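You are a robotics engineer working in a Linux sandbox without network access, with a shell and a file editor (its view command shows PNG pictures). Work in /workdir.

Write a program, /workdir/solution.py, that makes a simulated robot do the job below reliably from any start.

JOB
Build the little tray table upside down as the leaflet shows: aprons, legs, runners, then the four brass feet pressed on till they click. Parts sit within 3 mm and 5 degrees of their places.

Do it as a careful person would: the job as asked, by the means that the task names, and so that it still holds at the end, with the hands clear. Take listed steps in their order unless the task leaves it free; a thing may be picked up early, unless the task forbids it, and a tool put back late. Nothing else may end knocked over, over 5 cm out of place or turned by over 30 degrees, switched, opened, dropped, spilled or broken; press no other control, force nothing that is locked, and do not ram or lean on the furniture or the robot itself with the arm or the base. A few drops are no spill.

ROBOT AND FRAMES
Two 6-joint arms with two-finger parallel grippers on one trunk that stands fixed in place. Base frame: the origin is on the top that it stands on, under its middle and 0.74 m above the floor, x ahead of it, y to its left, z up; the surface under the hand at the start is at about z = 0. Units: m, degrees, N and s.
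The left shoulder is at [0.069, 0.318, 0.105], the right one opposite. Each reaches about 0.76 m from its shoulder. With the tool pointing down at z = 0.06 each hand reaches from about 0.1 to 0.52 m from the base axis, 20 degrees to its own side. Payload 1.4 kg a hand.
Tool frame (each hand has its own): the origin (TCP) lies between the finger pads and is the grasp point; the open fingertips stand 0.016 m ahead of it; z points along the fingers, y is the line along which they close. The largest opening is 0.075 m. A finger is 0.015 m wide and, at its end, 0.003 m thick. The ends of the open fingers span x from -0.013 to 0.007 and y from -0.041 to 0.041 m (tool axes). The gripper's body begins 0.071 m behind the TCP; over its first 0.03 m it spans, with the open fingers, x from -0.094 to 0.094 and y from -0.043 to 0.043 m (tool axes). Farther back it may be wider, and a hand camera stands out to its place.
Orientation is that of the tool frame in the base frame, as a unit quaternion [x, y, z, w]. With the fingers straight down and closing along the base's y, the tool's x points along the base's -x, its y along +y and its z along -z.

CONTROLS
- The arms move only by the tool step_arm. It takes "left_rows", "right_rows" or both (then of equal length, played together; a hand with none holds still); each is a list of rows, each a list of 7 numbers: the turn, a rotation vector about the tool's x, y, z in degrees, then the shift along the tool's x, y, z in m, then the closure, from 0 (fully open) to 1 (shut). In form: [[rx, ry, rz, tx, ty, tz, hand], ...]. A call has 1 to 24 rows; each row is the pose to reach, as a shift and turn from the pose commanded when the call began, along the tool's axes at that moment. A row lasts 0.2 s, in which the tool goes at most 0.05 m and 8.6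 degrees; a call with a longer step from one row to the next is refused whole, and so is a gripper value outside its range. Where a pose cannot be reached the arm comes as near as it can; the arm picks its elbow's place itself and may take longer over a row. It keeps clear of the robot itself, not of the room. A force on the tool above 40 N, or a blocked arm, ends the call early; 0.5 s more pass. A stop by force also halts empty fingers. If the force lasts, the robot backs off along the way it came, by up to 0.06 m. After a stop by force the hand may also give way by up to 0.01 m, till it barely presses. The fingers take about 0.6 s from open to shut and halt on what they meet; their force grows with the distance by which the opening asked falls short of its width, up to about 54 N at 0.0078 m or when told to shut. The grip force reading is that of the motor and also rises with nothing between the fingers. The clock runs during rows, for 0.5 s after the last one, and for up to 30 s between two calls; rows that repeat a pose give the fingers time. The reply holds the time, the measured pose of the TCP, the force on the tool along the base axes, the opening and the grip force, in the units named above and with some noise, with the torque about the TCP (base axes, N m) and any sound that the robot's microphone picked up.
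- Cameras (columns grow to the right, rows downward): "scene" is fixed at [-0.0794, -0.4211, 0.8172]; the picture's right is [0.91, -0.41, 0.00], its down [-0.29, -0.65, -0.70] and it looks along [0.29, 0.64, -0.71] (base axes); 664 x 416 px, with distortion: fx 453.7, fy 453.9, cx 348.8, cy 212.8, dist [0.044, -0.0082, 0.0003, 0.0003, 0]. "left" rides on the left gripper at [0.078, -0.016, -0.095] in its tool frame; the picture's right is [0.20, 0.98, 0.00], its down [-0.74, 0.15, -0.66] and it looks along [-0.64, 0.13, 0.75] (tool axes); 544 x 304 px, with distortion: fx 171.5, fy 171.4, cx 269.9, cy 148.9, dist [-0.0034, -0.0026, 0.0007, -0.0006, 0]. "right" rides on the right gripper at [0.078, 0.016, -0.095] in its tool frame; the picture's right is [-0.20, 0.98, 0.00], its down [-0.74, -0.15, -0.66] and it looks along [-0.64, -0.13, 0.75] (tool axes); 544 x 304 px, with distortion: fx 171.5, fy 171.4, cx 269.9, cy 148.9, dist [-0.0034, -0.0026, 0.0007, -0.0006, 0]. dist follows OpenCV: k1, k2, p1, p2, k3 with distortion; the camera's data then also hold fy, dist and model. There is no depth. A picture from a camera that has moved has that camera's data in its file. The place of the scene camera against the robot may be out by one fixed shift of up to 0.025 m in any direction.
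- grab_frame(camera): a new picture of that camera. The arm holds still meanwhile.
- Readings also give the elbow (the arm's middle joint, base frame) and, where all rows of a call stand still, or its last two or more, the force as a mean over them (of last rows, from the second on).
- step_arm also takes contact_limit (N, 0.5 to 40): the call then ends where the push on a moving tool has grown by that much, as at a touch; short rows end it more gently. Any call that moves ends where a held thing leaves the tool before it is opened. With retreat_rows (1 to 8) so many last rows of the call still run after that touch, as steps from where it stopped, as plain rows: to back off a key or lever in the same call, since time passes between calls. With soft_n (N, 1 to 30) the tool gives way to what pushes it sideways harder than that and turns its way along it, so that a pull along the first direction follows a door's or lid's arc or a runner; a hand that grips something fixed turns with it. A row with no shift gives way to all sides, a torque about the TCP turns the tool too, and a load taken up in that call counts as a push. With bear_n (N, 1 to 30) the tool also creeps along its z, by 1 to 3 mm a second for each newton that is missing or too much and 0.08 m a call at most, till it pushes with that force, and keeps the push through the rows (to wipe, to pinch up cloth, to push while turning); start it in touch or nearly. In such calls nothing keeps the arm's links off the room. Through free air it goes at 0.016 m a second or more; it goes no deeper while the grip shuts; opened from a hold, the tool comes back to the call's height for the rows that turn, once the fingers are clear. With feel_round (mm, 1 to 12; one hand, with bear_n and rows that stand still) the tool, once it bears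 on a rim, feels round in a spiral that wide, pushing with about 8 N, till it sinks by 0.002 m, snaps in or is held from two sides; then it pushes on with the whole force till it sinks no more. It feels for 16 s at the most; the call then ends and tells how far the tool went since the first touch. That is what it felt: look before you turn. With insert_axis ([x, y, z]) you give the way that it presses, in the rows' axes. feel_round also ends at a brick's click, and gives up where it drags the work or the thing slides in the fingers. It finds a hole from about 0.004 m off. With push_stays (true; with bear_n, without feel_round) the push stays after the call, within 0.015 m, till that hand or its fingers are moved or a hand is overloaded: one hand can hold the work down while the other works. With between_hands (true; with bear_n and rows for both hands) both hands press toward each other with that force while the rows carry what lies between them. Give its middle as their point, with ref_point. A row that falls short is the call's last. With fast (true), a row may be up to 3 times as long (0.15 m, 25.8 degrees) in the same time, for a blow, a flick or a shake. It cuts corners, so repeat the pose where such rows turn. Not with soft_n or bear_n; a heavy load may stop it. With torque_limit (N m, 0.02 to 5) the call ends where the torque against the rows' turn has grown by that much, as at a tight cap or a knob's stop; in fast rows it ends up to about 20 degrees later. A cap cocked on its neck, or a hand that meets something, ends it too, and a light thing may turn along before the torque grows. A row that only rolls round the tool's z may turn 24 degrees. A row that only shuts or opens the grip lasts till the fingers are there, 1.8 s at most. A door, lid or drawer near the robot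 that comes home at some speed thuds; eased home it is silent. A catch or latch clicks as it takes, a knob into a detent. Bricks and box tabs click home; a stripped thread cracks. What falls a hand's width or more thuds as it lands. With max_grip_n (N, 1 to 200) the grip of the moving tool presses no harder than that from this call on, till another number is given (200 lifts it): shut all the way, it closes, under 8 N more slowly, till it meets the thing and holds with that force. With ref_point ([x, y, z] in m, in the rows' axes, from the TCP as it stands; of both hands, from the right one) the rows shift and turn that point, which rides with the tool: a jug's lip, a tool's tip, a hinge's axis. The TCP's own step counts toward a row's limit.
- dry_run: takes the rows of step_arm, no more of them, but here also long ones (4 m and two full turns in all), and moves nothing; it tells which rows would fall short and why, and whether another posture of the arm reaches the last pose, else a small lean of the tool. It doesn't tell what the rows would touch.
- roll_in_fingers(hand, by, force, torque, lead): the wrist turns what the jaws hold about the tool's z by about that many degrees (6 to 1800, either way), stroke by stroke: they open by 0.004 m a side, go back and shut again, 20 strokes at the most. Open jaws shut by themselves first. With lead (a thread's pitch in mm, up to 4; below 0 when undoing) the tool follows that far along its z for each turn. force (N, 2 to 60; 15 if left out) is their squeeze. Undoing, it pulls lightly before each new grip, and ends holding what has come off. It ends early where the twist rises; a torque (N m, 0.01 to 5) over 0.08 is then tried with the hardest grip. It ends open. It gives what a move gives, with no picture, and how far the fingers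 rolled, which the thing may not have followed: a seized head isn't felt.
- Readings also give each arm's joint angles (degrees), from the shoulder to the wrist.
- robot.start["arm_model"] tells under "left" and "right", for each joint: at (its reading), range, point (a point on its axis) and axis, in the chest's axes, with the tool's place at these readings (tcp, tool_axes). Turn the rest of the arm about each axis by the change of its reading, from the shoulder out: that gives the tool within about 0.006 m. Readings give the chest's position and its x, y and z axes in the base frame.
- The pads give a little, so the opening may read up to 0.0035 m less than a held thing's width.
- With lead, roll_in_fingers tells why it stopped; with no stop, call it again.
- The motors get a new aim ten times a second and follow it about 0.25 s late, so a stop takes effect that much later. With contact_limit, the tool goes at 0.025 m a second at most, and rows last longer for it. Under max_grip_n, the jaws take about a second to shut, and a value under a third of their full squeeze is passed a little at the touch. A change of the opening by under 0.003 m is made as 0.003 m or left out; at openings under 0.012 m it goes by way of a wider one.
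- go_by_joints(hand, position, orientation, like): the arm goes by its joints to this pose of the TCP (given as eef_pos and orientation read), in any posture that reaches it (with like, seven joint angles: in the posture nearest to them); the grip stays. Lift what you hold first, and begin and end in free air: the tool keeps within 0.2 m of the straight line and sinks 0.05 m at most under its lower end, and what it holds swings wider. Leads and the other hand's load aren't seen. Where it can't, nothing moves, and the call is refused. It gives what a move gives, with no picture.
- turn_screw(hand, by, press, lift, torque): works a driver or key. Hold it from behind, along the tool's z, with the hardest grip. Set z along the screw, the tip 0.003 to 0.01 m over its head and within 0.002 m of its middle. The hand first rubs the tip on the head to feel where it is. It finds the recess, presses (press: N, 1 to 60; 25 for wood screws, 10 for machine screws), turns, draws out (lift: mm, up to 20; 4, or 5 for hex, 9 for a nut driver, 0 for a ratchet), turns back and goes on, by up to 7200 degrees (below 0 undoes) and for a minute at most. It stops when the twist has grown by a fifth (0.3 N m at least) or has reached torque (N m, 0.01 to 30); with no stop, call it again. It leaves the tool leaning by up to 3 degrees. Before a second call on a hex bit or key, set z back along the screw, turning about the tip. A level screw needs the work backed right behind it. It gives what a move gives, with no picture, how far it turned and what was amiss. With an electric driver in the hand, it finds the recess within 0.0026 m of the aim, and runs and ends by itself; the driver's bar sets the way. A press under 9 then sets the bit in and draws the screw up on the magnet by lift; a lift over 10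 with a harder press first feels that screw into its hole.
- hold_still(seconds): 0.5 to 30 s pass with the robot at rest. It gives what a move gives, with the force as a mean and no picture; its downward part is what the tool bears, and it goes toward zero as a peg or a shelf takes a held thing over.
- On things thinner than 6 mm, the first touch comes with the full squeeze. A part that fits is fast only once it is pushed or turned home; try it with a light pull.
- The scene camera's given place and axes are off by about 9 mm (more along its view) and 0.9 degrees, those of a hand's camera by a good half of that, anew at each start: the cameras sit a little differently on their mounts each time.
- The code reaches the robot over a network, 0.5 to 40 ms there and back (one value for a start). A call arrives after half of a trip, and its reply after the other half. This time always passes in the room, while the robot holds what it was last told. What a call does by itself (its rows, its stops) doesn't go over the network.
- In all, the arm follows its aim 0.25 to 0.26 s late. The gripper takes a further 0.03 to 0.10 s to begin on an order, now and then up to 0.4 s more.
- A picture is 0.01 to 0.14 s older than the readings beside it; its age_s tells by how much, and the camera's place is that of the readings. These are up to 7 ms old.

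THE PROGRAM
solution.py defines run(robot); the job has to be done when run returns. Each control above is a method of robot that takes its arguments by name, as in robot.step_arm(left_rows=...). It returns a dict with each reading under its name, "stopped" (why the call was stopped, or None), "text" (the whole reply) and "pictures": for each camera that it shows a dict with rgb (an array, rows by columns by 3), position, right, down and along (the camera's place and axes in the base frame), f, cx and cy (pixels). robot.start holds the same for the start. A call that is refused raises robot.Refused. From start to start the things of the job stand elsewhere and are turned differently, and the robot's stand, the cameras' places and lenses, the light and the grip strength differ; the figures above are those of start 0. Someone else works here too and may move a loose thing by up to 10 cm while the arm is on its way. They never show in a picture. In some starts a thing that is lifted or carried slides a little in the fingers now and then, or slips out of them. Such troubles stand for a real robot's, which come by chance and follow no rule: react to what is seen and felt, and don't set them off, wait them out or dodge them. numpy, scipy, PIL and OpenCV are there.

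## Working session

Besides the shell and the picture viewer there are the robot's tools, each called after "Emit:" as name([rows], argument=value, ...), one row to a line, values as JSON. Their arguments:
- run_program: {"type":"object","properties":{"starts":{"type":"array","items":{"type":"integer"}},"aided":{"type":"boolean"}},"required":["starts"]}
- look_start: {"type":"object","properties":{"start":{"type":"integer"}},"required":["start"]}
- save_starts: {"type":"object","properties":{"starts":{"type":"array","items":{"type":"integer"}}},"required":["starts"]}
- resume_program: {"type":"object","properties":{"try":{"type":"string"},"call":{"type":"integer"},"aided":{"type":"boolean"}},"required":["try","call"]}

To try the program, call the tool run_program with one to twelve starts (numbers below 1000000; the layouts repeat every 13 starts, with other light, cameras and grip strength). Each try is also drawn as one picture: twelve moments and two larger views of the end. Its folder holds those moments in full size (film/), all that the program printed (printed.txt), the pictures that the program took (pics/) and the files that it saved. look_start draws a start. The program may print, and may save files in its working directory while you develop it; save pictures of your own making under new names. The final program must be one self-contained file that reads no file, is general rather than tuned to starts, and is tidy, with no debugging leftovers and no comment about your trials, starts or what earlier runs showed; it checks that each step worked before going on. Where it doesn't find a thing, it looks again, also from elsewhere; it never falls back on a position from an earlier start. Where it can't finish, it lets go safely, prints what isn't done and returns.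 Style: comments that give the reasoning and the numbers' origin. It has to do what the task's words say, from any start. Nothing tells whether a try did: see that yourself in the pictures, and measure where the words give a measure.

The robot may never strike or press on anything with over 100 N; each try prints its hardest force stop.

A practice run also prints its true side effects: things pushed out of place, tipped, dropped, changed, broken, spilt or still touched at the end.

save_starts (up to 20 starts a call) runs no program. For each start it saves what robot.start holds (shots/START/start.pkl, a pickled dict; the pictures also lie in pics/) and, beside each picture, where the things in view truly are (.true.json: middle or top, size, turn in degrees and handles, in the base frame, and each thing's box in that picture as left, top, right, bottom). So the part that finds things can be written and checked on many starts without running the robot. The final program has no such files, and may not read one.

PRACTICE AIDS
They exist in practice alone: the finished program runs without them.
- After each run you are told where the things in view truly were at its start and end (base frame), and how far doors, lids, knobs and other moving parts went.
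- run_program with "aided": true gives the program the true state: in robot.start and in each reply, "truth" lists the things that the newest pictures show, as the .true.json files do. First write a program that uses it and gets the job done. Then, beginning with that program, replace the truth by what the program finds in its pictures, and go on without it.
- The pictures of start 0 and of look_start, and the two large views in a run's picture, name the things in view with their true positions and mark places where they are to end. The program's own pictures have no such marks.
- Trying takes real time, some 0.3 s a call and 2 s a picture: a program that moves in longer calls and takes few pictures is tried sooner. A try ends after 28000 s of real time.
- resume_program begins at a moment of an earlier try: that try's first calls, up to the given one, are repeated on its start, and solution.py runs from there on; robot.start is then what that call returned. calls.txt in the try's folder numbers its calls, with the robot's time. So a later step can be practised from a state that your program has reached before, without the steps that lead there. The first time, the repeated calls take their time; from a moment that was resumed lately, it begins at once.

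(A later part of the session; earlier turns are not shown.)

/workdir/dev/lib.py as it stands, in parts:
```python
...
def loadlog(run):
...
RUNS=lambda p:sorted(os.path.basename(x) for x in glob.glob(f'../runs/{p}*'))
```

```bash
cd /workdir/dev && for f in build.sh rec.py x4.py slip.py y2.py rs.py f2.py ed.py L; do echo "=== $f"; cat $f; done
```

```text
=== build.sh
#!/bin/bash
cd /workdir; (echo "import os; os.environ['OMP_NUM_THREADS']=os.environ['OPENBLAS_NUM_THREADS']='1'"; cat src/*.py dev/rec.py "$@") > solution.py
=== rec.py
# ---- development harness
import pickle, time, os, traceback
np.set_printoptions(precision=4,suppress=True,linewidth=200)
SC=np.r_[[1/DEG]*3,[1e3]*3]
class Recorder:
    def __init__(s,robot):
        s.r=robot;s.start=robot.start;s.Refused=robot.Refused;s.f=open('log.pkl','wb');s.n=0;s.truth={};s.clock=0;s.put('start',{},robot.start)
    def put(s,name,k,r):
        r=dict(r);r['pictures']={c:{a:b for a,b in p.items() if a!='rgb'} for c,p in (r.get('pictures') or {}).items()}
        pickle.dump((name,k,r),s.f);s.f.flush();s.clock=r.get('clock',s.clock)
        if r.get('truth'): s.truth=r['truth']
        if r.get('heard') or r.get('stopped'):say('%4d %6.1f  !!'%(s.n,s.clock),name,r.get('heard'),r.get('stopped'))
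    def __getattr__(s,name):
        def call(**k):
            r=getattr(s.r,name)(**k);s.n+=1;s.put(name,k,r);return r
        return call
REC=None
LOG=open('log.txt','w') if __name__!='lib' else None
def say(*a,**k):print(*a,file=LOG,flush=True)
def note(*a):
    a=[round(float(x),2) if isinstance(x,(float,np.floating)) else x for x in a]
    say('%4d %6.1f'%(REC.n,REC.clock) if REC else '',*[np.round(x,2) if isinstance(x,(np.ndarray,float)) and np.abs(x).max()>.7 else x for x in a],flush=True)
_observe=Scene.observe
def observe(self,view,thing,*m,**k):
    f=_observe(self,view,thing,*m,**k)
    if REC and REC.verbose and f.points:
        say('        fit',thing.shape.name,'held' if isinstance(thing.parent,Arm) else '',f.points,'q%.2f s%.1f'%(f.quality,f.surprise),'MOVED' if np.any(f.extra) else '','' if f.good else 'BAD',(f.change*SC).round(1))
    if REC and REC.verbose and f.points: pickle.dump((view.number,thing.shape.name,f.outline.pixel.astype('f4'),f.support.astype('f2'),f.pose,f.good),REC.fits);REC.fits.flush()
    return f
Scene.observe=observe
_fit=Scene.fit
def fit(self,view,thing,extra=0.0):
    f=_fit(self,view,thing,extra)
    if REC and REC.verbose:pickle.dump(dict(view=view.number,name=thing.shape.name,parent=type(thing.parent).__name__,expected=self.expect(view,thing)[0],cov=f.cov,loose=bool(np.any(extra)),hiders=[(np.float32(a),b) for a,b in self.hiders(view,thing).boxes],mount=view.arm.mount(),width=view.width,quality=f.quality,pose=f.pose,camera=view.arm.camera(view.q)[0]),REC.inputs);REC.inputs.flush()
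    return f
Scene.fit=fit
_view=Job.view
def view(self,arm):
    v=_view(self,arm);v.number=REC.pics=REC.pics+1
    if REC.verbose:say('      pic',v.number,arm.side,'w%.1f'%(arm.width*1e3))
    return v
Job.view=view
def record(robot):
    global REC
    REC=Recorder(robot);REC.verbose=False;REC.pics=0;REC.states=open('states.pkl','wb');REC.inputs=open('inputs.pkl','wb');REC.fits=open('fits.pkl','wb');return REC
_round=Job.look_round
def look_round(self,rings,*a,**k):
    if rings is INNER_RINGS and REC:
        T=self.scene.things;own=self.scene.filter.owners
        pickle.dump(('state',dict(n=REC.n,arms=[dict(errors=a.errors,q=a.q,aim=a.aim,seen_at=a.seen_at,bench_colour=a.bench_colour,width=a.width) for a in self.arms],
            things=[(t.shape.name,t.local,None if t.parent is None else own.index(t.parent)) for t in own[2:]],cov=self.scene.filter.cov,setbacks=self.setbacks)),REC.states)
    views=_round(self,rings,*a,**k)
    if REC:pickle.dump(('views',[(v.number,v.arm.side,v.width) for v in views]),REC.states);REC.states.flush()
    return views
Job.look_round=look_round
=== x4.py
_take=Job.take_stock
def take_stock(self):
    REC.verbose=False;t=time.process_time()
    try:_take(self)
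    finally:
        REC.verbose=True;note('stock cpu %.0f'%(time.process_time()-t),[(t.shape.name[:2],type(t.parent).__name__[0]) for t in self.scene.things])
Job.take_stock=take_stock
_run=run
def run(robot):
    robot=record(robot);t=time.process_time()
    try:_run(robot)
    except Exception:
        traceback.print_exc(file=LOG);traceback.print_exc()
    robot.grab_frame(camera='scene');print('clock',robot.clock,'cpu %.0f'%(time.process_time()-t))
=== slip.py
# practice only: lets the held part go somewhere along its way
SLIPRNG=np.random.default_rng(int(time.time()))
def slip(job,arm,aim,floor=0.04):
    arm.resync();arm.lag,arm.lag_looks=np.zeros(6),0
    stops=[arm.aim,*arm.route(aim,job.surroundings(arm,floor),job.rng)]
    path=np.vstack([arm.between(a,b,.04) for a,b in zip(stops,stops[1:])])
    k=int(SLIPRNG.integers(0,len(path)));first=max(0,k-12)
    if first:arm.play(path[:first])
    aims=path[first:k+3];rows=arm.rows(aims,1)
    for r in rows[arm.side+'_rows'][max(0,k-first-1):]:r[6]=1-(arm.width+.008)/FULL_WIDTH
    arm.read(arm.robot.step_arm(**rows));arm.aim=arm.sent=aims[-1]
    note('DROPPED',arm.held.shape.name,k,len(path),arm.held.pose[:3,3]/MM)
    arm.grip(0)
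=== y2.py
def run(robot):
    robot=record(robot);job=Job(robot);job.wake();job.take_stock()
    for shapes in ([LONG_APRON,LEG,FOOT,RUNNER],[SHORT_APRON,LEG,FOOT,FOOT],[LONG_APRON,SHORT_APRON,LEG,RUNNER,FOOT]):
        for shape in shapes:
            kind=next(k for k in job.kinds if k.shape is shape)
            try:
                move=job.choose(kind);job.pick(kind,move);arm=move.arm;job.park(arm.other)
                goal=job.over(arm,move.goal,kind.entry+.025) if move.final else shift(z=.08)@move.goal@inv(arm.held.local)
                slip(job,arm,arm.joints_for(arm.leaning(goal)))
            except Trouble as e:note('TROUBLE',e)
            for arm in job.arms:
                if arm.held:job.scene.remove(arm.held);arm.held=None
                if arm.pose[Z,3]<.15:
                    try:job.rise(arm,.04)
                    except Trouble as e:note('TROUBLE',e)
        job.setbacks=1
        job.look_round(INNER_RINGS);job.look_round(OUTER_RING)
    # close views of the feet, placed by the truth
    seen=[]
    for name,k,r in stream_log():
        for t in r.get('truth') or []:
            if name=='grab_frame':seen=[s for s in seen if s['name']!=t['name'] or norm(np.subtract(s['centre'],t['centre']))>.004]+[dict(t,clock=r.get('clock'))]
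    top=[t for t in seen if t['name']=='tray table top'][-1];off=job.top.pose[:3,3]+(0,0,.009)-top['centre']
    kind=job.kinds[-1];job.check=lambda view,part,move=None:job.scene.observe(view,part,NUDGE,quality=.3)
    for t in [t for t in seen if t['name']=='brass foot'][-4:]:
        note('FOOT',t)
        part=job.scene.add(FOOT,shift(*(t['centre']+off-(0,0,.0065))),spread((.3,.3,0),(3,3,2)))
        for rep in range(2):
            try:
                c=np.array([strain(a,part.pose@shift(z=.02)@kind.grasps,.02,kind.openings,Boxes(job.obstacles(part)))+kind.dislike*.2+SLIPRNG.uniform(0,2,kind.grasps.shape[:2]) for a in job.arms])
                a,i,j=np.unravel_index(c.argmin(),c.shape)
                if c.min()<np.inf:job.arms[a].grip(.03);job.approach(job.arms[a],part,kind.grasps[i,j],.04);job.rise(job.arms[a],.04)
            except Trouble as e:note('TROUBLE',e)
        job.scene.remove(part)
    robot.grab_frame(camera='scene')
def stream_log():
    f=open('log.pkl','rb')
    while True:
        try:yield pickle.load(f)
        except EOFError:return
=== rs.py
# a job restored at one of a run's surveys
from lib import *
import lib
from fake import Fake
ALL={s.name:s for s in SEARCHES}
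NAMES={**KIND,'leg tray':LEG_TRAY,'apron tray':APRON_TRAY}
def states(run):
    out=[]
    for k,d in stream(f'../runs/{run}/states.pkl'):
        if k=='state':out.append([d])
        else:out[-1].append(d)
    return out
def restore(run,i,log=None):
    log=log or loadlog(run);st,*groups=states(run)[i]
    R=Fake(0);R.start=dict(log[0][2]);R.dry_run=lambda **k:dict(text='ok');R.go_by_joints=lambda **k:dict(R.start,stopped=None)
    J=Job(R);arms={a.side:a for a in J.arms};own=J.scene.filter.owners
    for a,d in zip(J.arms,st['arms']):vars(a).update(d);a.sent=a.aim
    for n,P,par in st['things']:J.scene.add(ALL[n],P,np.eye(6))
    for t,(n,P,par) in zip(own[2:],st['things']):
        t.parent=None if par is None else own[par]
        if par is not None and par<2:own[par].held=t
    J.scene.filter.cov=st['cov'];J.setbacks=st['setbacks'];J.top=(J.parts(TOP,None)+[None])[0]
    P=[(p,r.get('truth') or []) for n,k,r in log if n=='grab_frame' for c,p in r['pictures'].items() if c!='scene'];G=[];J.truth=[]
    for g in groups:
        G.append([])
        for n,s,w in g:
            v=View(withrgb(P[n-1][0]),arms[s],w);v.mask_gripper();v.number=n;G[-1].append(v)
            J.truth+=[t for t in P[n-1][1] if not any(o['name']==t['name'] and norm(np.subtract(o['centre'],t['centre']))<.004 for o in J.truth)]
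    for a in J.arms:
        if a.bench_colour is None:a.bench_colour=bench_colour([v for v in G[0] if v.arm is a])
        a.q=a.aim=a.sent=np.array([90*SIDES[a.side],-5,80,80,0,0])*DEG
    J.groups=G;it=iter(G);J.look_round=lambda rings:list(next(it,[]));J.views=[v for g in G for v in g]
    return J
def tofix(J):
    t=truepose([t for t in J.truth if t['name']=='tray table top'][0])
    if (inv(J.top.pose)@t)[0,0]<0:t=t@turn(Z,np.pi)
    return t@inv(J.top.pose)
def crops(J,c,n=4,size=.085,out=300,things=()):
    rows=[]
    def px(v,p):s=carry(inv(v.arm.camera(v.q)[0]),p[None]);return v.project(s)[0],s[0]
    ok=[v for v in J.views if px(v,c)[1][2]>.03 and v.shows(px(v,c)[0][None])[0]]
    for v in sorted(ok,key=lambda v:norm(px(v,c)[1]))[:n]:
        u,s=px(v,c);k=out/(2*size*171/s[2]);M=np.array([[k,0,out/2-k*u[0]],[0,k,out/2-k*u[1]]])
        im=cv2.warpAffine(np.clip(v.rgb,0,255).astype('u1'),M,(out,out),flags=cv2.INTER_CUBIC)
        for t in things:
            o=Outline(v,t.shape,inv(v.arm.camera(v.q)[0])@t.pose,Boxes([]))
            for p in o.pixel:cv2.circle(im,tuple(((M@np.r_[p,1])*16).astype(int)),10,(0,255,0),-1,cv2.LINE_AA,4)
        cv2.putText(im,str(v.number),(3,16),0,.5,(255,255,0),1);rows.append(im)
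    return rows+[np.zeros((out,out,3),'u1')]*(n-len(rows))
if __name__=='__main__':
    ims=[]
    for a in sys.argv[2:]:
        run,i=a.split(':');J=restore(run,int(i));F=inv(tofix(J))
        for t in J.truth:
            if sys.argv[1] in t['name'] and t['name'] in KIND and t.get('tilt',0)>10:
                print(t);ims+=crops(J,carry(F,np.array([t['centre']]))[0],6,.02 if 'brass' in t['name'] else .11 if 'long' in t['name'] else .085)
    sheet('../pics/a.png',ims,6)
=== f2.py
# fallen trials, one part at a time; what still stands is taken from the old scene
from rs import *
want=sys.argv[1]
ims=[]
for a in sys.argv[2:]:
    if a[0]=='-':continue
    run,i=a.split(':');J=restore(run,int(i));O=Survey(J.scene,J.views);J.find_top(O);F=tofix(J)
    mid=lambda sh,P:(F@P@sh.middle)[:3,3]
    for th in list(J.scene.things):
        if th.parent is None and th.shape in KIND.values() and not any(KIND.get(t['name']) is th.shape and norm(mid(th.shape,th.pose)-t['centre'])<.008 and t.get('tilt',0)<20 for t in J.truth):J.scene.remove(th)
    for shape in FALLS:
        if want not in shape.name:continue
        T=[t for t in J.truth if KIND.get(t['name']) is shape and not any(th.shape is shape and norm(mid(th.shape,th.pose)-t['centre'])<.008 for th in J.scene.things)]
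        if not T:continue
        t0=time.time();spots=O.likely(shape,len(T)+1,True)
        print(a,shape.name,[(t['centre'],t['tilt']) for t in T])
        for spot in spots:
            tr=O.fallen_trials(shape,spot);sc=[t.score(O) for t in tr];order=np.lexsort(([-t.quality for t in tr],-np.array(sc)))
            print('  spot',((F@spot)[:3,3]*1e3).round(),'cpu %.0f'%(time.time()-t0));t0=time.time()
            for k in order[:5 if '-v' in sys.argv else 3]:
                x=tr[k];c=mid(shape,x.pose);t=min(T,key=lambda t:norm(c-t['centre']))
                print('     start',k,'score %.1f q %.2f share %.2f'%(sc[k],x.quality,x.share),'err',((c-t['centre'])*1e3).round(),'tilt %.0f/%d'%(np.arccos(x.pose[2,2])/DEG,t['tilt']),'up',x.pose[2,:3].round(2))
            if sc[order[0]]>0:ims+=crops(J,(tr[order[0]].pose@shape.middle)[:3,3],3,.11 if shape is not LEG else .08,240,[Thing(shape,tr[order[0]].pose)])
if ims:sheet('../pics/a.png',ims,6)
=== ed.py
import os;os.chdir('/workdir/src')
def sub(f,a,b):
    f=[x for x in sorted(os.listdir('.')) if x.startswith(f)][0] if '/' not in f else f
    s=open(f).read();assert s.count(a)==1,(f,a,s.count(a));open(f,'w').write(s.replace(a,b))
def between(f,a,b,new):
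    f=[x for x in sorted(os.listdir('.')) if x.startswith(f)][0] if '/' not in f else f
    s=open(f).read();assert s.count(a)==1,(f,a,s.count(a));i=s.index(a);j=s.index(b,i) if b else len(s);open(f,'w').write(s[:i]+new+s[j:])
=== L
#!/bin/bash
# L run [from to] : the log without fits
grep -v "^        fit\|^      pic\| slide " /workdir/runs/$1/log.txt | awk -v a=${2:-0} -v b=${3:-99999} '$1>=a && $1<=b' | cut -c1-${W:-150}
```

```bash
cd /workdir/dev && cat lib.py; grep -l "left the tool" ../runs/*/printed.txt; ls ../runs/018_start43 ../runs/018_start39; du -sh ../runs; df -h /workdir | tail -1
```

```text
import os
os.environ['OMP_NUM_THREADS']=os.environ['OPENBLAS_NUM_THREADS']='1'
import glob,pickle,time,sys
for _f in sorted(glob.glob('/workdir/src/*.py')): exec(compile(open(_f).read(),_f,'exec'))
np.set_printoptions(precision=4,suppress=True,linewidth=170)
SC=np.r_[[1/DEG]*3,[1e3]*3]
def read(r,side):
    T=shift(*r[side+'_eef_pos']);T[:3,:3]=Rotation.from_quat(r[side+'_orientation']).as_matrix();return T
def sheet(name,ims,cols):
    H=max(i.shape[0] for i in ims);W=max(i.shape[1] for i in ims)
    ims=[cv2.copyMakeBorder(i,0,H-i.shape[0],0,W-i.shape[1],0) for i in ims]
    while len(ims)%cols: ims.append(ims[0]*0)
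    cv2.imwrite(name,np.vstack([np.hstack(ims[i:i+cols]) for i in range(0,len(ims),cols)])[...,::-1])
def draw(v,fits,sc=2,text='',mask=True):
    im=cv2.resize(np.clip(v.rgb,0,255).astype(np.uint8),None,fx=sc,fy=sc,interpolation=cv2.INTER_CUBIC)
    if mask: cv2.drawContours(im,cv2.findContours(cv2.resize(v.open,None,fx=sc,fy=sc,interpolation=cv2.INTER_NEAREST),cv2.RETR_LIST,cv2.CHAIN_APPROX_NONE)[0],-1,(0,160,255),1)
    for f in fits:
        if f.points:
            for u,w in zip(f.outline.pixel,f.support): cv2.circle(im,tuple(((u+.5)*sc*16-8).astype(int)),12,(0,255,0) if w>0.3 else (255,0,255),-1,cv2.LINE_AA,4)
    cv2.putText(im,text,(3,16),0,.55,(0,0,0),3);cv2.putText(im,text,(3,16),0,.55,(255,255,0),1)
    return im
def loadlog(run):
    d=f'/workdir/runs/{run}';f=open(d+'/log.pkl','rb');log=[]
    while True:
        try:log.append(pickle.load(f))
        except EOFError:break
    files=sorted(glob.glob(d+'/pics/*.png'),key=lambda p:int(os.path.basename(p).split('_')[0]));by={}
    for p in files:by.setdefault(os.path.basename(p)[:-4].split('_')[1],[]).append(p)
    for n,k,r in log:
        for c,p in r['pictures'].items():
            if by.get(c):p['file']=by[c].pop(0)
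    return log
def withrgb(p): return dict(p,rgb=cv2.imread(p['file'])[...,::-1])
KIND={'tray table top':TOP,'long apron':LONG_APRON,'short apron':SHORT_APRON,'foot runner':RUNNER,'forked leg':LEG,'brass foot':FOOT}
def alltruth(log):
    out=[]
    for n,k,r in log:
        for t in r.get('truth') or []:
            if not any(o['name']==t['name'] and norm(np.subtract(o['centre'],t['centre']))<.004 for o in out):out.append(t)
    return out
def truepose(t,sign=1):
    return shift(*t['centre'])@turn(Z,t['yaw']*DEG)@turn(Y,sign*t.get('tilt',0)*DEG)@shift(z=-t['size'][2]/2)
def survey(run):
    log=loadlog(run);st=log[0][2];arms={s:ArmModel(s,inv(read(st,s))@camera_pose(st['pictures'][s])) for s in SIDES};views=[]
    for n,k,r in log:
        if 'left_eef_pos' in r:last=r
        for s,p in r['pictures'].items():
            if s!='scene':v=View(withrgb(p),arms[s],last[s+'_width']);v.file=p['file'];views.append(v)
    return log,arms,views
def scatter(x,y,c,title=''):
    im=np.full((520,620,3),255,np.uint8);lo=np.array([min(x),min(y)]);hi=np.array([max(x),max(y)])
    f=lambda a,b:(int(60+(a-lo[0])/(hi[0]-lo[0])*540),int(480-(b-lo[1])/(hi[1]-lo[1])*450))
    for k,(l,h) in enumerate(zip(lo,hi)):
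        st=10**np.floor(np.log10((h-l)/4));st*=1 if (h-l)/st<10 else 2 if (h-l)/st<20 else 5
        for t in np.arange(np.ceil(l/st),h/st)*st:
            a,b=(f(t,lo[1]),f(t,hi[1])) if k==0 else (f(lo[0],t),f(hi[0],t))
            cv2.line(im,a,b,(220,220,220));cv2.putText(im,'%g'%round(t,4),(a[0]-10,500) if k==0 else (5,a[1]+4),0,.4,(0,0,0))
    for a,b,k in zip(x,y,c):cv2.circle(im,f(a,b),2,[(0,160,0),(255,0,0),(0,0,255),(200,150,0),(200,0,200),(0,180,180),(0,0,0)][int(k)],-1)
    cv2.putText(im,title,(60,18),0,.55,(0,0,0));return im
SHAPES={s.name:s for s in (TOP,LEG,RUNNER,FOOT,LONG_APRON,SHORT_APRON)}
def stream(path):
    f=open(path,'rb')
    while True:
        try:yield pickle.load(f)
        except EOFError:return
class FixedArm:
    def __init__(s,mount):s.side='left';s.nominal_mount=s.m=mount
    def mount(s):return s.m
def inputs(run,want=lambda d:True):
    log=loadlog(run);P=[p for n,k,r in log if n=='grab_frame' for c,p in r['pictures'].items() if c!='scene'];last=None
    for d in stream(f'../runs/{run}/inputs.pkl'):
        if not want(d):continue
        if last!=d['view']:
            v=View(withrgb(P[d['view']-1]),FixedArm(d['mount']),d['width']);v.mask_gripper();last=d['view'];v.number=last
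        d['shape']=SHAPES[d['name']];d['hiders']=Boxes([(np.float64(a),b) for a,b in d['hiders']]);yield v,d
RUNS=lambda p:sorted(os.path.basename(x) for x in glob.glob(f'../runs/{p}*'))
../runs/015_start27/printed.txt
../runs/015_start30/printed.txt
../runs/015_start31/printed.txt
../runs/015_start33/printed.txt
../runs/016_start44/printed.txt
../runs/016_start45/printed.txt
../runs/018_start39:
calls.txt
film
film.png
fits.pkl
inputs.pkl
log.pkl
log.txt
pics
printed.txt
solution.py
states.pkl

../runs/018_start43:
calls.txt
film
film.png
fits.pkl
inputs.pkl
log.pkl
log.txt
pics
printed.txt
solution.py
states.pkl
2.4G	../runs
/dev/vda        252G  3.9G   78G   5% /
```

```bash
cd /workdir/dev && cat > d1.py <<'E'
from lib import *
for run in RUNS('01'):
    try:log=loadlog(run)
    except Exception as e:continue
    for i,(n,k,r) in enumerate(log):
        if r.get('stopped') and 'left the tool' in r['stopped']:
            side='left' if 'left_rows' in k else 'right'
            j=max(j for j in range(i) if log[j][0]=='step_arm' and side+'_rows' in log[j][1] and log[j][1][side+'_rows'][-1][6]<1)
            w=log[j+1][2].get(side+'_width')
            print(run,i,'calls since grip',i-j-1,'w',w,'from',log[j+1][2][side+'_eef_pos'],'at',r[side+'_eef_pos'],r.get('heard'))
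E
python d1.py
```

```text
Traceback (most recent call last):
  File "/workdir/dev/d1.py", line 10, in <module>
    print(run,i,'calls since grip',i-j-1,'w',w,'from',log[j+1][2][side+'_eef_pos'],'at',r[side+'_eef_pos'],r.get('heard'))
                                                      ~~~~~~~~~~~^^^^^^^^^^^^^^^^^
KeyError: 'left_eef_pos'
```

```bash
cd /workdir/dev && time python rs.py apron 018_start43:3 018_start46:3 && python -c "
import cv2;a=cv2.imread('../pics/a.png');print(a.shape);cv2.imwrite('../pics/a.png',cv2.resize(a[:,:1200],None,fx=.6,fy=.6,interpolation=cv2.INTER_AREA))"
```

```text
{'name': 'short apron', 'centre': [0.318, -0.402, 0.018], 'size': [0.116, 0.008, 0.032], 'yaw': -75.0, 'tilt': 90, 'foot_top_z': [0.013, 0.024]}
{'name': 'long apron', 'centre': [0.254, -0.068, 0.026], 'size': [0.2, 0.008, 0.032], 'yaw': 77.0, 'tilt': 90, 'foot_top_z': [0.018, 0.034]}
{'name': 'short apron', 'centre': [0.47, -0.38, 0.004], 'size': [0.116, 0.008, 0.032], 'yaw': 95.0, 'tilt': 90, 'foot_top_z': [0.0, 0.008]}
{'name': 'long apron', 'centre': [0.271, -0.15, 0.021], 'size': [0.2, 0.008, 0.032], 'yaw': -96.0, 'tilt': 91, 'foot_top_z': [0.005, 0.037]}
{'name': 'short apron', 'centre': [0.468, -0.013, 0.004], 'size': [0.116, 0.008, 0.032], 'yaw': -85.0, 'tilt': 90, 'foot_top_z': [0.0, 0.008]}
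{'name': 'long apron', 'centre': [0.423, 0.008, 0.014], 'size': [0.2, 0.008, 0.032], 'yaw': -109.0, 'tilt': 98, 'foot_top_z': [0.0, 0.028]}
(1800, 1800, 3)
real	0m2.079s
user	0m1.917s
sys	0m0.132s
```

View /workdir/pics/a.png

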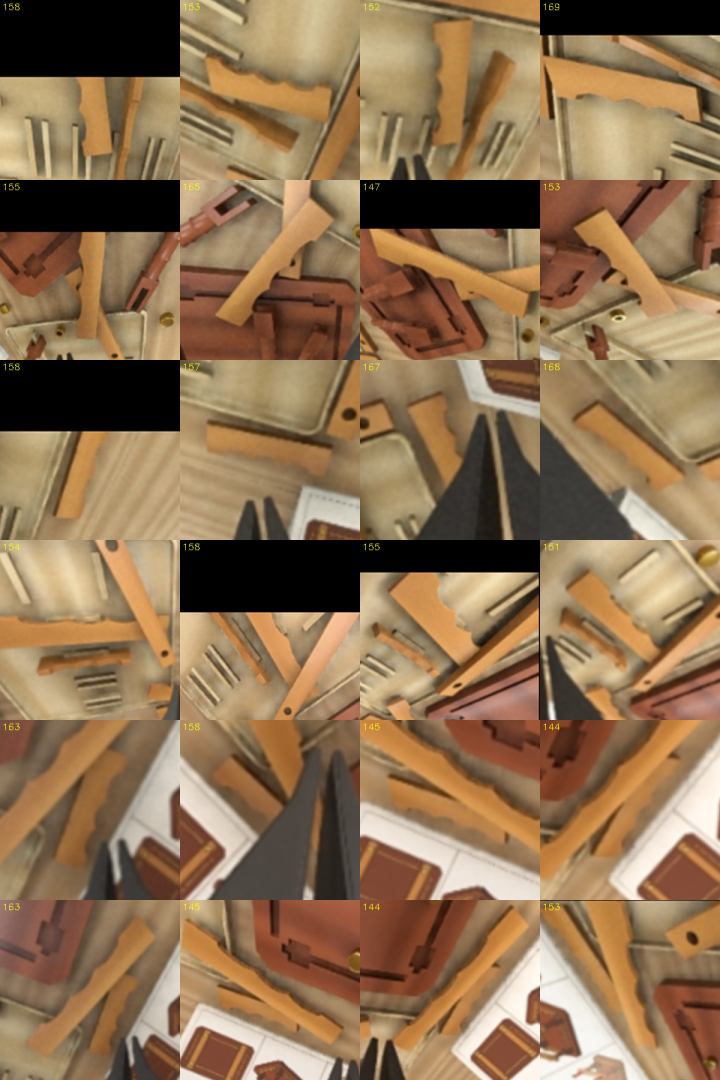

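```bash
cd /workdir/dev && cat > d1.py <<'E'
from lib import *
for run in RUNS('01'):
    try:log=loadlog(run)
    except Exception as e:continue
    for i,(n,k,r) in enumerate(log):
        if r.get('stopped') and 'left the tool' in r['stopped']:
            side='left' if 'left_rows' in k else 'right'
            S=[j for j in range(i) if log[j][0]=='step_arm' and side+'_rows' in log[j][1]]
            j=[j for j in S if log[j][1][side+'_rows'][-1][6]<1][-1];g=[s for s in S if s>j][0]
            print(run,i,'moves since grip',len([s for s in S if s>g]),'w',log[g][2].get(side+'_width'),'from',log[g][2][side+'_eef_pos'],'at',r[side+'_eef_pos'],r.get('heard'))
E
python d1.py
```

```text
015_start27 401 moves since grip 1 w 0.0168 from [0.3017, 0.6109, 0.0226] at [0.27, 0.3688, 0.2446] thud
015_start27 577 moves since grip 38 w 0.0162 from [0.3477, 0.5614, 0.0277] at [0.4651, 0.2472, 0.2442] thud
015_start30 94 moves since grip 0 w 0.007 from [0.3593, -0.421, 0.0345] at [0.3594, -0.4198, 0.0679] None
015_start31 120 moves since grip 0 w 0.0074 from [0.36, -0.208, 0.0342] at [0.3588, -0.2082, 0.0724] None
015_start33 94 moves since grip 0 w 0.0072 from [0.4049, -0.2076, 0.0328] at [0.4054, -0.2079, 0.0703] None
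016_start44 433 moves since grip 2 w 0.0164 from [0.2802, 0.3746, 0.0208] at [0.2582, 0.084, 0.1753] thud
016_start44 881 moves since grip 37 w 0.0168 from [0.1224, -0.0518, 0.0294] at [0.1424, -0.0112, 0.0709] thud
016_start45 175 moves since grip 1 w 0.0073 from [0.2182, -0.5448, 0.0363] at [0.1868, -0.5477, 0.17] None
018_start46 142 moves since grip 1 w 0.0231 from [0.207, 0.459, 0.0317] at [0.2089, 0.4598, 0.0742] None
```

```bash
cd /workdir/dev && (time python f2.py apron 018_start43:1 018_start43:2 018_start43:3 > /tmp/a1.txt 2>&1 &  python f2.py runner 018_start43:1 018_start46:1 018_start43:3 018_start46:3 > /tmp/a2.txt 2>&1; wait); cat /tmp/a1.txt /tmp/a2.txt | cut -c1-150
```

```text
018_start43:1 long apron [([0.36, -0.465, 0.021], 0)]
  spot [252.  20.   5.] cpu 15
     start 7 score 41.9 q 0.40 share 0.62 err [-112.  491.   -4.] tilt 94/0 up [-0.1  -0.99 -0.08]
     start 5 score 41.5 q 0.40 share 0.61 err [-112.  491.   -3.] tilt 79/0 up [-0.1  -0.98  0.19]
     start 15 score 39.2 q 0.38 share 0.62 err [-112.  491.   -3.] tilt 95/0 up [-0.08 -0.99 -0.08]
  spot [ 355. -464.    5.] cpu 13
     start 8 score 79.2 q 0.72 share 0.75 err [-2. -0. -1.] tilt 1/0 up [-0.   -0.01  1.  ]
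     start 12 score 79.1 q 0.71 share 0.75 err [-2. -0. -1.] tilt 1/0 up [-0.   -0.01  1.  ]
     start 4 score 79.1 q 0.71 share 0.75 err [-2. -0. -1.] tilt 1/0 up [-0.   -0.01  1.  ]
018_start43:2 long apron [([0.36, -0.465, 0.021], 0)]
  spot [252.  16.   5.] cpu 15
     start 3 score 51.1 q 0.42 share 0.63 err [-103.  478.   -3.] tilt 101/0 up [-0.08  0.98 -0.19]
     start 6 score 51.0 q 0.42 share 0.62 err [-111.  483.   -3.] tilt 97/0 up [-0.08 -0.99 -0.12]
     start 11 score 50.2 q 0.41 share 0.63 err [-104.  481.   -4.] tilt 102/0 up [-0.08  0.98 -0.2 ]
  spot [ 355. -466.    5.] cpu 10
     start 0 score 65.1 q 0.69 share 0.73 err [-2. -0. -0.] tilt 1/0 up [-0.   -0.01  1.  ]
     start 12 score 65.1 q 0.69 share 0.73 err [-2. -0. -0.] tilt 1/0 up [-0.   -0.01  1.  ]
     start 4 score 65.0 q 0.69 share 0.73 err [-2. -0. -0.] tilt 1/0 up [-0.   -0.01  1.  ]
018_start43:2 short apron [([0.47, -0.38, 0.004], 90)]
  spot [260. -16.  -0.] cpu 9
     start 15 score 47.3 q 0.44 share 0.72 err [-213.  365.   18.] tilt 94/90 up [-0.08 -0.99 -0.08]
     start 7 score 44.4 q 0.42 share 0.71 err [-213.  365.   18.] tilt 91/90 up [-0.08 -1.   -0.02]
     start 5 score 42.8 q 0.40 share 0.71 err [-213.  366.   19.] tilt 86/90 up [-0.06 -1.    0.07]
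  spot [ 355. -512.    5.] cpu 7
     start 0 score 33.2 q 0.51 share 0.69 err [-112. -127.   17.] tilt 1/90 up [ 0.01 -0.02  1.  ]
     start 12 score 31.2 q 0.48 share 0.69 err [-113. -127.   18.] tilt 1/90 up [ 0.02 -0.02  1.  ]
     start 4 score 23.0 q 0.39 share 0.66 err [-114. -128.   11.] tilt 10/90 up [-0.15 -0.1   0.98]
018_start43:3 long apron [([0.36, -0.465, 0.021], 0), ([0.254, -0.068, 0.026], 90)]
  spot [253. -68.  -0.] cpu 9
     start 1 score 61.3 q 0.50 share 0.78 err [1. 1. 0.] tilt 90/90 up [ 0.04  1.   -0.01]
     start 0 score 58.2 q 0.47 share 0.78 err [1. 1. 0.] tilt 90/90 up [0.04 1.   0.  ]
     start 3 score 54.3 q 0.44 share 0.78 err [1. 1. 0.] tilt 91/90 up [ 0.04  1.   -0.01]
  spot [ 306. -362.    5.] cpu 8
     start 13 score 25.2 q 0.22 share 0.63 err [-55. 104.  -1.] tilt 87/0 up [ 0.01 -1.    0.04]
     start 14 score 25.1 q 0.22 share 0.63 err [-55. 104.  -1.] tilt 88/0 up [ 0.01 -1.    0.03]
     start 4 score 24.9 q 0.22 share 0.63 err [-55. 104.  -1.] tilt 86/0 up [ 0.01 -1.    0.07]
  spot [250.  30.   5.] cpu 8
     start 12 score 23.2 q 0.24 share 0.57 err [-6. 93. -2.] tilt 78/90 up [ 0.04 -0.98  0.21]
     start 13 score 23.0 q 0.24 share 0.57 err [-6. 93. -3.] tilt 84/90 up [ 0.02 -0.99  0.1 ]
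     start 4 score 22.6 q 0.23 share 0.57 err [-6. 93. -2.] tilt 75/90 up [ 0.03 -0.96  0.26]
018_start43:3 short apron [([0.318, -0.402, 0.018], 90), ([0.47, -0.38, 0.004], 90)]
  spot [ 243. -110.   18.] cpu 8
     start 2 score 25.9 q 0.29 share 0.76 err [-72. 293.   6.] tilt 89/90 up [0.04 1.   0.02]
     start 3 score 25.2 q 0.28 share 0.76 err [-72. 294.   6.] tilt 88/90 up [0.04 1.   0.03]
     start 10 score 23.4 q 0.26 share 0.76 err [-73. 294.   7.] tilt 89/90 up [0.05 1.   0.02]
  spot [ 316. -402.    5.] cpu 6
     start 4 score 58.3 q 0.50 share 0.79 err [-1.  0. -0.] tilt 90/90 up [-0.03 -1.   -0.  ]
     start 7 score 57.8 q 0.50 share 0.79 err [-1.  0. -0.] tilt 90/90 up [-0.03 -1.   -0.01]
     start 12 score 57.7 q 0.50 share 0.79 err [-1.  0. -0.] tilt 90/90 up [-0.02 -1.   -0.  ]
  spot [266. -28.  -0.] cpu 8
     start 11 score 9.7 q 0.10 share 0.78 err [-53. 376.  10.] tilt 91/90 up [ 0.03  1.   -0.01]
     start 3 score 9.7 q 0.10 share 0.78 err [-53. 376.  10.] tilt 91/90 up [ 0.03  1.   -0.01]
     start 1 score 9.5 q 0.10 share 0.77 err [-53. 376.  10.] tilt 90/90 up [ 0.03  1.   -0.01]
018_start43:1 runner [([0.252, 0.014, 0.018], 175)]
  spot [254.  14.  11.] cpu 8
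     start 7 score 83.7 q 0.69 share 0.85 err [ 2.  1. -0.] tilt 175/175 up [-0.08  0.03 -1.  ]
     start 3 score 83.6 q 0.69 share 0.85 err [ 2.  1. -0.] tilt 175/175 up [-0.08  0.03 -1.  ]
     start 4 score 80.3 q 0.67 share 0.85 err [2. 1. 0.] tilt 5/175 up [-0.08 -0.    1.  ]
  spot [ 357. -478.   11.] cpu 6
     start 2 score 27.5 q 0.26 share 0.76 err [ 105. -486.    2.] tilt 80/175 up [-0.01  0.98  0.18]
     start 5 score 26.2 q 0.28 share 0.73 err [ 109. -496.   -6.] tilt 61/175 up [0.01 0.87 0.49]
     start 3 score 18.8 q 0.19 share 0.73 err [ 107. -497.   -3.] tilt 77/175 up [-0.01  0.98  0.22]
018_start46:1 runner [([0.203, 0.483, 0.019], 0)]
  spot [205. 479.  11.] cpu 8
     start 7 score 78.4 q 0.75 share 0.70 err [ 3. -1. -1.] tilt 179/0 up [-0.    0.01 -1.  ]
     start 3 score 78.4 q 0.75 share 0.70 err [ 3. -1. -1.] tilt 179/0 up [-0.    0.01 -1.  ]
     start 1 score 77.9 q 0.74 share 0.69 err [ 3. -1. -1.] tilt 1/0 up [-0.   -0.01  1.  ]
  spot [416.  -7.   6.] cpu 6
     start 4 score 19.2 q 0.24 share 0.82 err [ 217. -490.    0.] tilt 26/0 up [ 0.08 -0.43  0.9 ]
     start 7 score 18.7 q 0.23 share 0.83 err [ 219. -491.   -2.] tilt 154/0 up [ 0.06  0.44 -0.9 ]
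     start 0 score 17.8 q 0.22 share 0.82 err [ 216. -490.    1.] tilt 27/0 up [ 0.08 -0.44  0.89]
018_start43:3 runner [([0.252, 0.014, 0.02], 178), ([0.345, -0.324, 0.006], 180)]
  spot [249. -82.   6.] cpu 8
     start 4 score 25.7 q 0.23 share 0.85 err [ -2. -93.   4.] tilt 5/178 up [ 0.04 -0.08  1.  ]
     start 3 score 18.9 q 0.17 share 0.84 err [ -3. -93.   6.] tilt 166/178 up [ 0.05  0.23 -0.97]
     start 5 score 17.5 q 0.16 share 0.85 err [ -3. -93.   5.] tilt 12/178 up [ 0.05 -0.2   0.98]
  spot [ 358. -454.   11.] cpu 6
     start 6 score 45.9 q 0.43 share 0.75 err [  13. -130.   14.] tilt 79/180 up [-0.01  0.98  0.19]
     start 2 score 45.6 q 0.43 share 0.75 err [  13. -130.   14.] tilt 79/180 up [-0.01  0.98  0.2 ]
     start 3 score 41.3 q 0.39 share 0.75 err [  14. -130.   10.] tilt 81/180 up [0.06 0.99 0.16]
  spot [ 310. -372.   11.] cpu 6
     start 3 score 14.8 q 0.12 share 0.78 err [-34. -47.  13.] tilt 178/180 up [ 0.01  0.03 -1.  ]
     start 6 score 7.5 q 0.06 share 0.78 err [-35. -48.  19.] tilt 151/180 up [ 0.11  0.47 -0.88]
     start 7 score 7.4 q 0.06 share 0.76 err [-37. -49.  21.] tilt 168/180 up [ 0.11  0.18 -0.98]
018_start46:3 runner [([0.203, 0.483, 0.019], 0), ([0.252, -0.084, 0.022], 172)]
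  spot [ 270. -172.   11.] cpu 6
     start 1 score 26.7 q 0.22 share 0.87 err [ 21. -75.  -3.] tilt 7/172 up [-0.09 -0.07  0.99]
     start 3 score 25.4 q 0.21 share 0.86 err [ 21. -78.  -1.] tilt 173/172 up [-0.11  0.05 -0.99]
     start 5 score 19.5 q 0.16 share 0.86 err [ 22. -75.  -4.] tilt 6/172 up [-0.08 -0.07  0.99]
  spot [205. 479.  11.] cpu 4
     start 3 score 77.0 q 0.74 share 0.79 err [ 2. -1. -1.] tilt 179/0 up [-0.    0.02 -1.  ]
     start 5 score 77.0 q 0.74 share 0.79 err [ 2. -1. -1.] tilt 1/0 up [-0.   -0.02  1.  ]
     start 4 score 77.0 q 0.74 share 0.79 err [ 2. -1. -1.] tilt 1/0 up [-0.   -0.02  1.  ]
  spot [249. -85.  11.] cpu 3
     start 7 score 67.2 q 0.62 share 0.73 err [-1. -1. -0.] tilt 171/172 up [ 0.02  0.16 -0.99]
     start 0 score 66.9 q 0.63 share 0.73 err [-2. -1.  0.] tilt 7/172 up [ 0.02 -0.12  0.99]
     start 4 score 66.9 q 0.63 share 0.73 err [-2. -1.  0.] tilt 7/172 up [ 0.02 -0.12  0.99]
real	2m12.720s
user	2m11.811s
sys	0m0.291s
```

```bash
cd /workdir/dev && cat f1.py | head -40; python rs.py leg 018_start43:3 018_start46:3 && python -c "
import cv2;a=cv2.imread('../pics/a.png');print(a.shape);cv2.imwrite('../pics/a.png',cv2.resize(a[:,:1200],None,fx=.6,fy=.6,interpolation=cv2.INTER_AREA))"
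```

```text
from rs import *
def rough(view):
    L=np.log(view.rgb[...,0]+view.rgb[...,1]+8)
    d=np.abs(cv2.GaussianBlur(L,(0,0),.7)-cv2.GaussianBlur(L,(0,0),1.6))
    return cv2.GaussianBlur(np.minimum(d,.03),(0,0),1.)/.03
ims=[]
for a in sys.argv[1:]:
    run,i=a.split(':');J=restore(run,int(i));O=Survey(J.scene,J.views)
    def pic(view):
        bare=silhouette(view,J.top.boxes())&~silhouette(view,[b for t in J.scene.things if t.parent is J.top for b in t.boxes()])
        bare=np.uint8(bare&(view.tints[...,DARK_WOOD]>.1))
        for p in Outline(view,TOP,J.scene.expect(view,J.top)[0],Boxes([])).pixel:cv2.circle(bare,np.int32(np.rint(p)).tolist(),2,0,-1)
        return np.float32(rough(view)*cv2.erode(bare,np.ones((5,5))))
    c=J.top.pose[:2,3]/.002+(0,460);c=c.astype(int);sl=np.s_[max(0,c[0]-90):c[0]+90,c[1]-90:c[1]+90]
    for h in (.03,.04):ims.append(cv2.resize(np.uint8(np.clip(O.layer(h,pic)[sl]*500,0,255))[...,None].repeat(3,2),None,fx=2,fy=2))
    ims.append(cv2.resize(np.uint8(np.clip(np.stack([O.layer(.03,lambda v:v.rgb[...,k].copy())[sl] for k in range(3)],-1),0,255)),None,fx=2,fy=2))
    v=min(J.views,key=lambda v:norm(J.scene.expect(v,J.top)[0][:2,3])+(J.scene.expect(v,J.top)[0][2,3]<0));ims.append(np.uint8(np.clip(pic(v)*255,0,255))[...,None].repeat(3,2))
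sheet('../pics/a.png',ims,4)
{'name': 'forked leg', 'centre': [0.286, -0.177, 0.029], 'size': [0.022, 0.022, 0.117], 'yaw': -159.0, 'tilt': 92, 'foot_top_z': [0.016, 0.041]}
{'name': 'forked leg', 'centre': [0.346, -0.184, 0.029], 'size': [0.022, 0.022, 0.117], 'yaw': -178.0, 'tilt': 92, 'foot_top_z': [0.016, 0.041]}
{'name': 'forked leg', 'centre': [0.177, -0.054, 0.011], 'size': [0.022, 0.022, 0.117], 'yaw': 61.0, 'tilt': 92, 'foot_top_z': [-0.002, 0.023]}
{'name': 'forked leg', 'centre': [0.459, 0.459, 0.018], 'size': [0.022, 0.022, 0.117], 'yaw': -101.0, 'tilt': 103, 'foot_top_z': [-0.007, 0.043]}
{'name': 'forked leg', 'centre': [0.415, 0.324, 0.023], 'size': [0.022, 0.022, 0.117], 'yaw': 114.0, 'tilt': 92, 'foot_top_z': [0.009, 0.037]}
{'name': 'forked leg', 'centre': [0.408, 0.411, 0.017], 'size': [0.022, 0.022, 0.117], 'yaw': 17.0, 'tilt': 95, 'foot_top_z': [-0.001, 0.036]}
(1800, 1800, 3)
```

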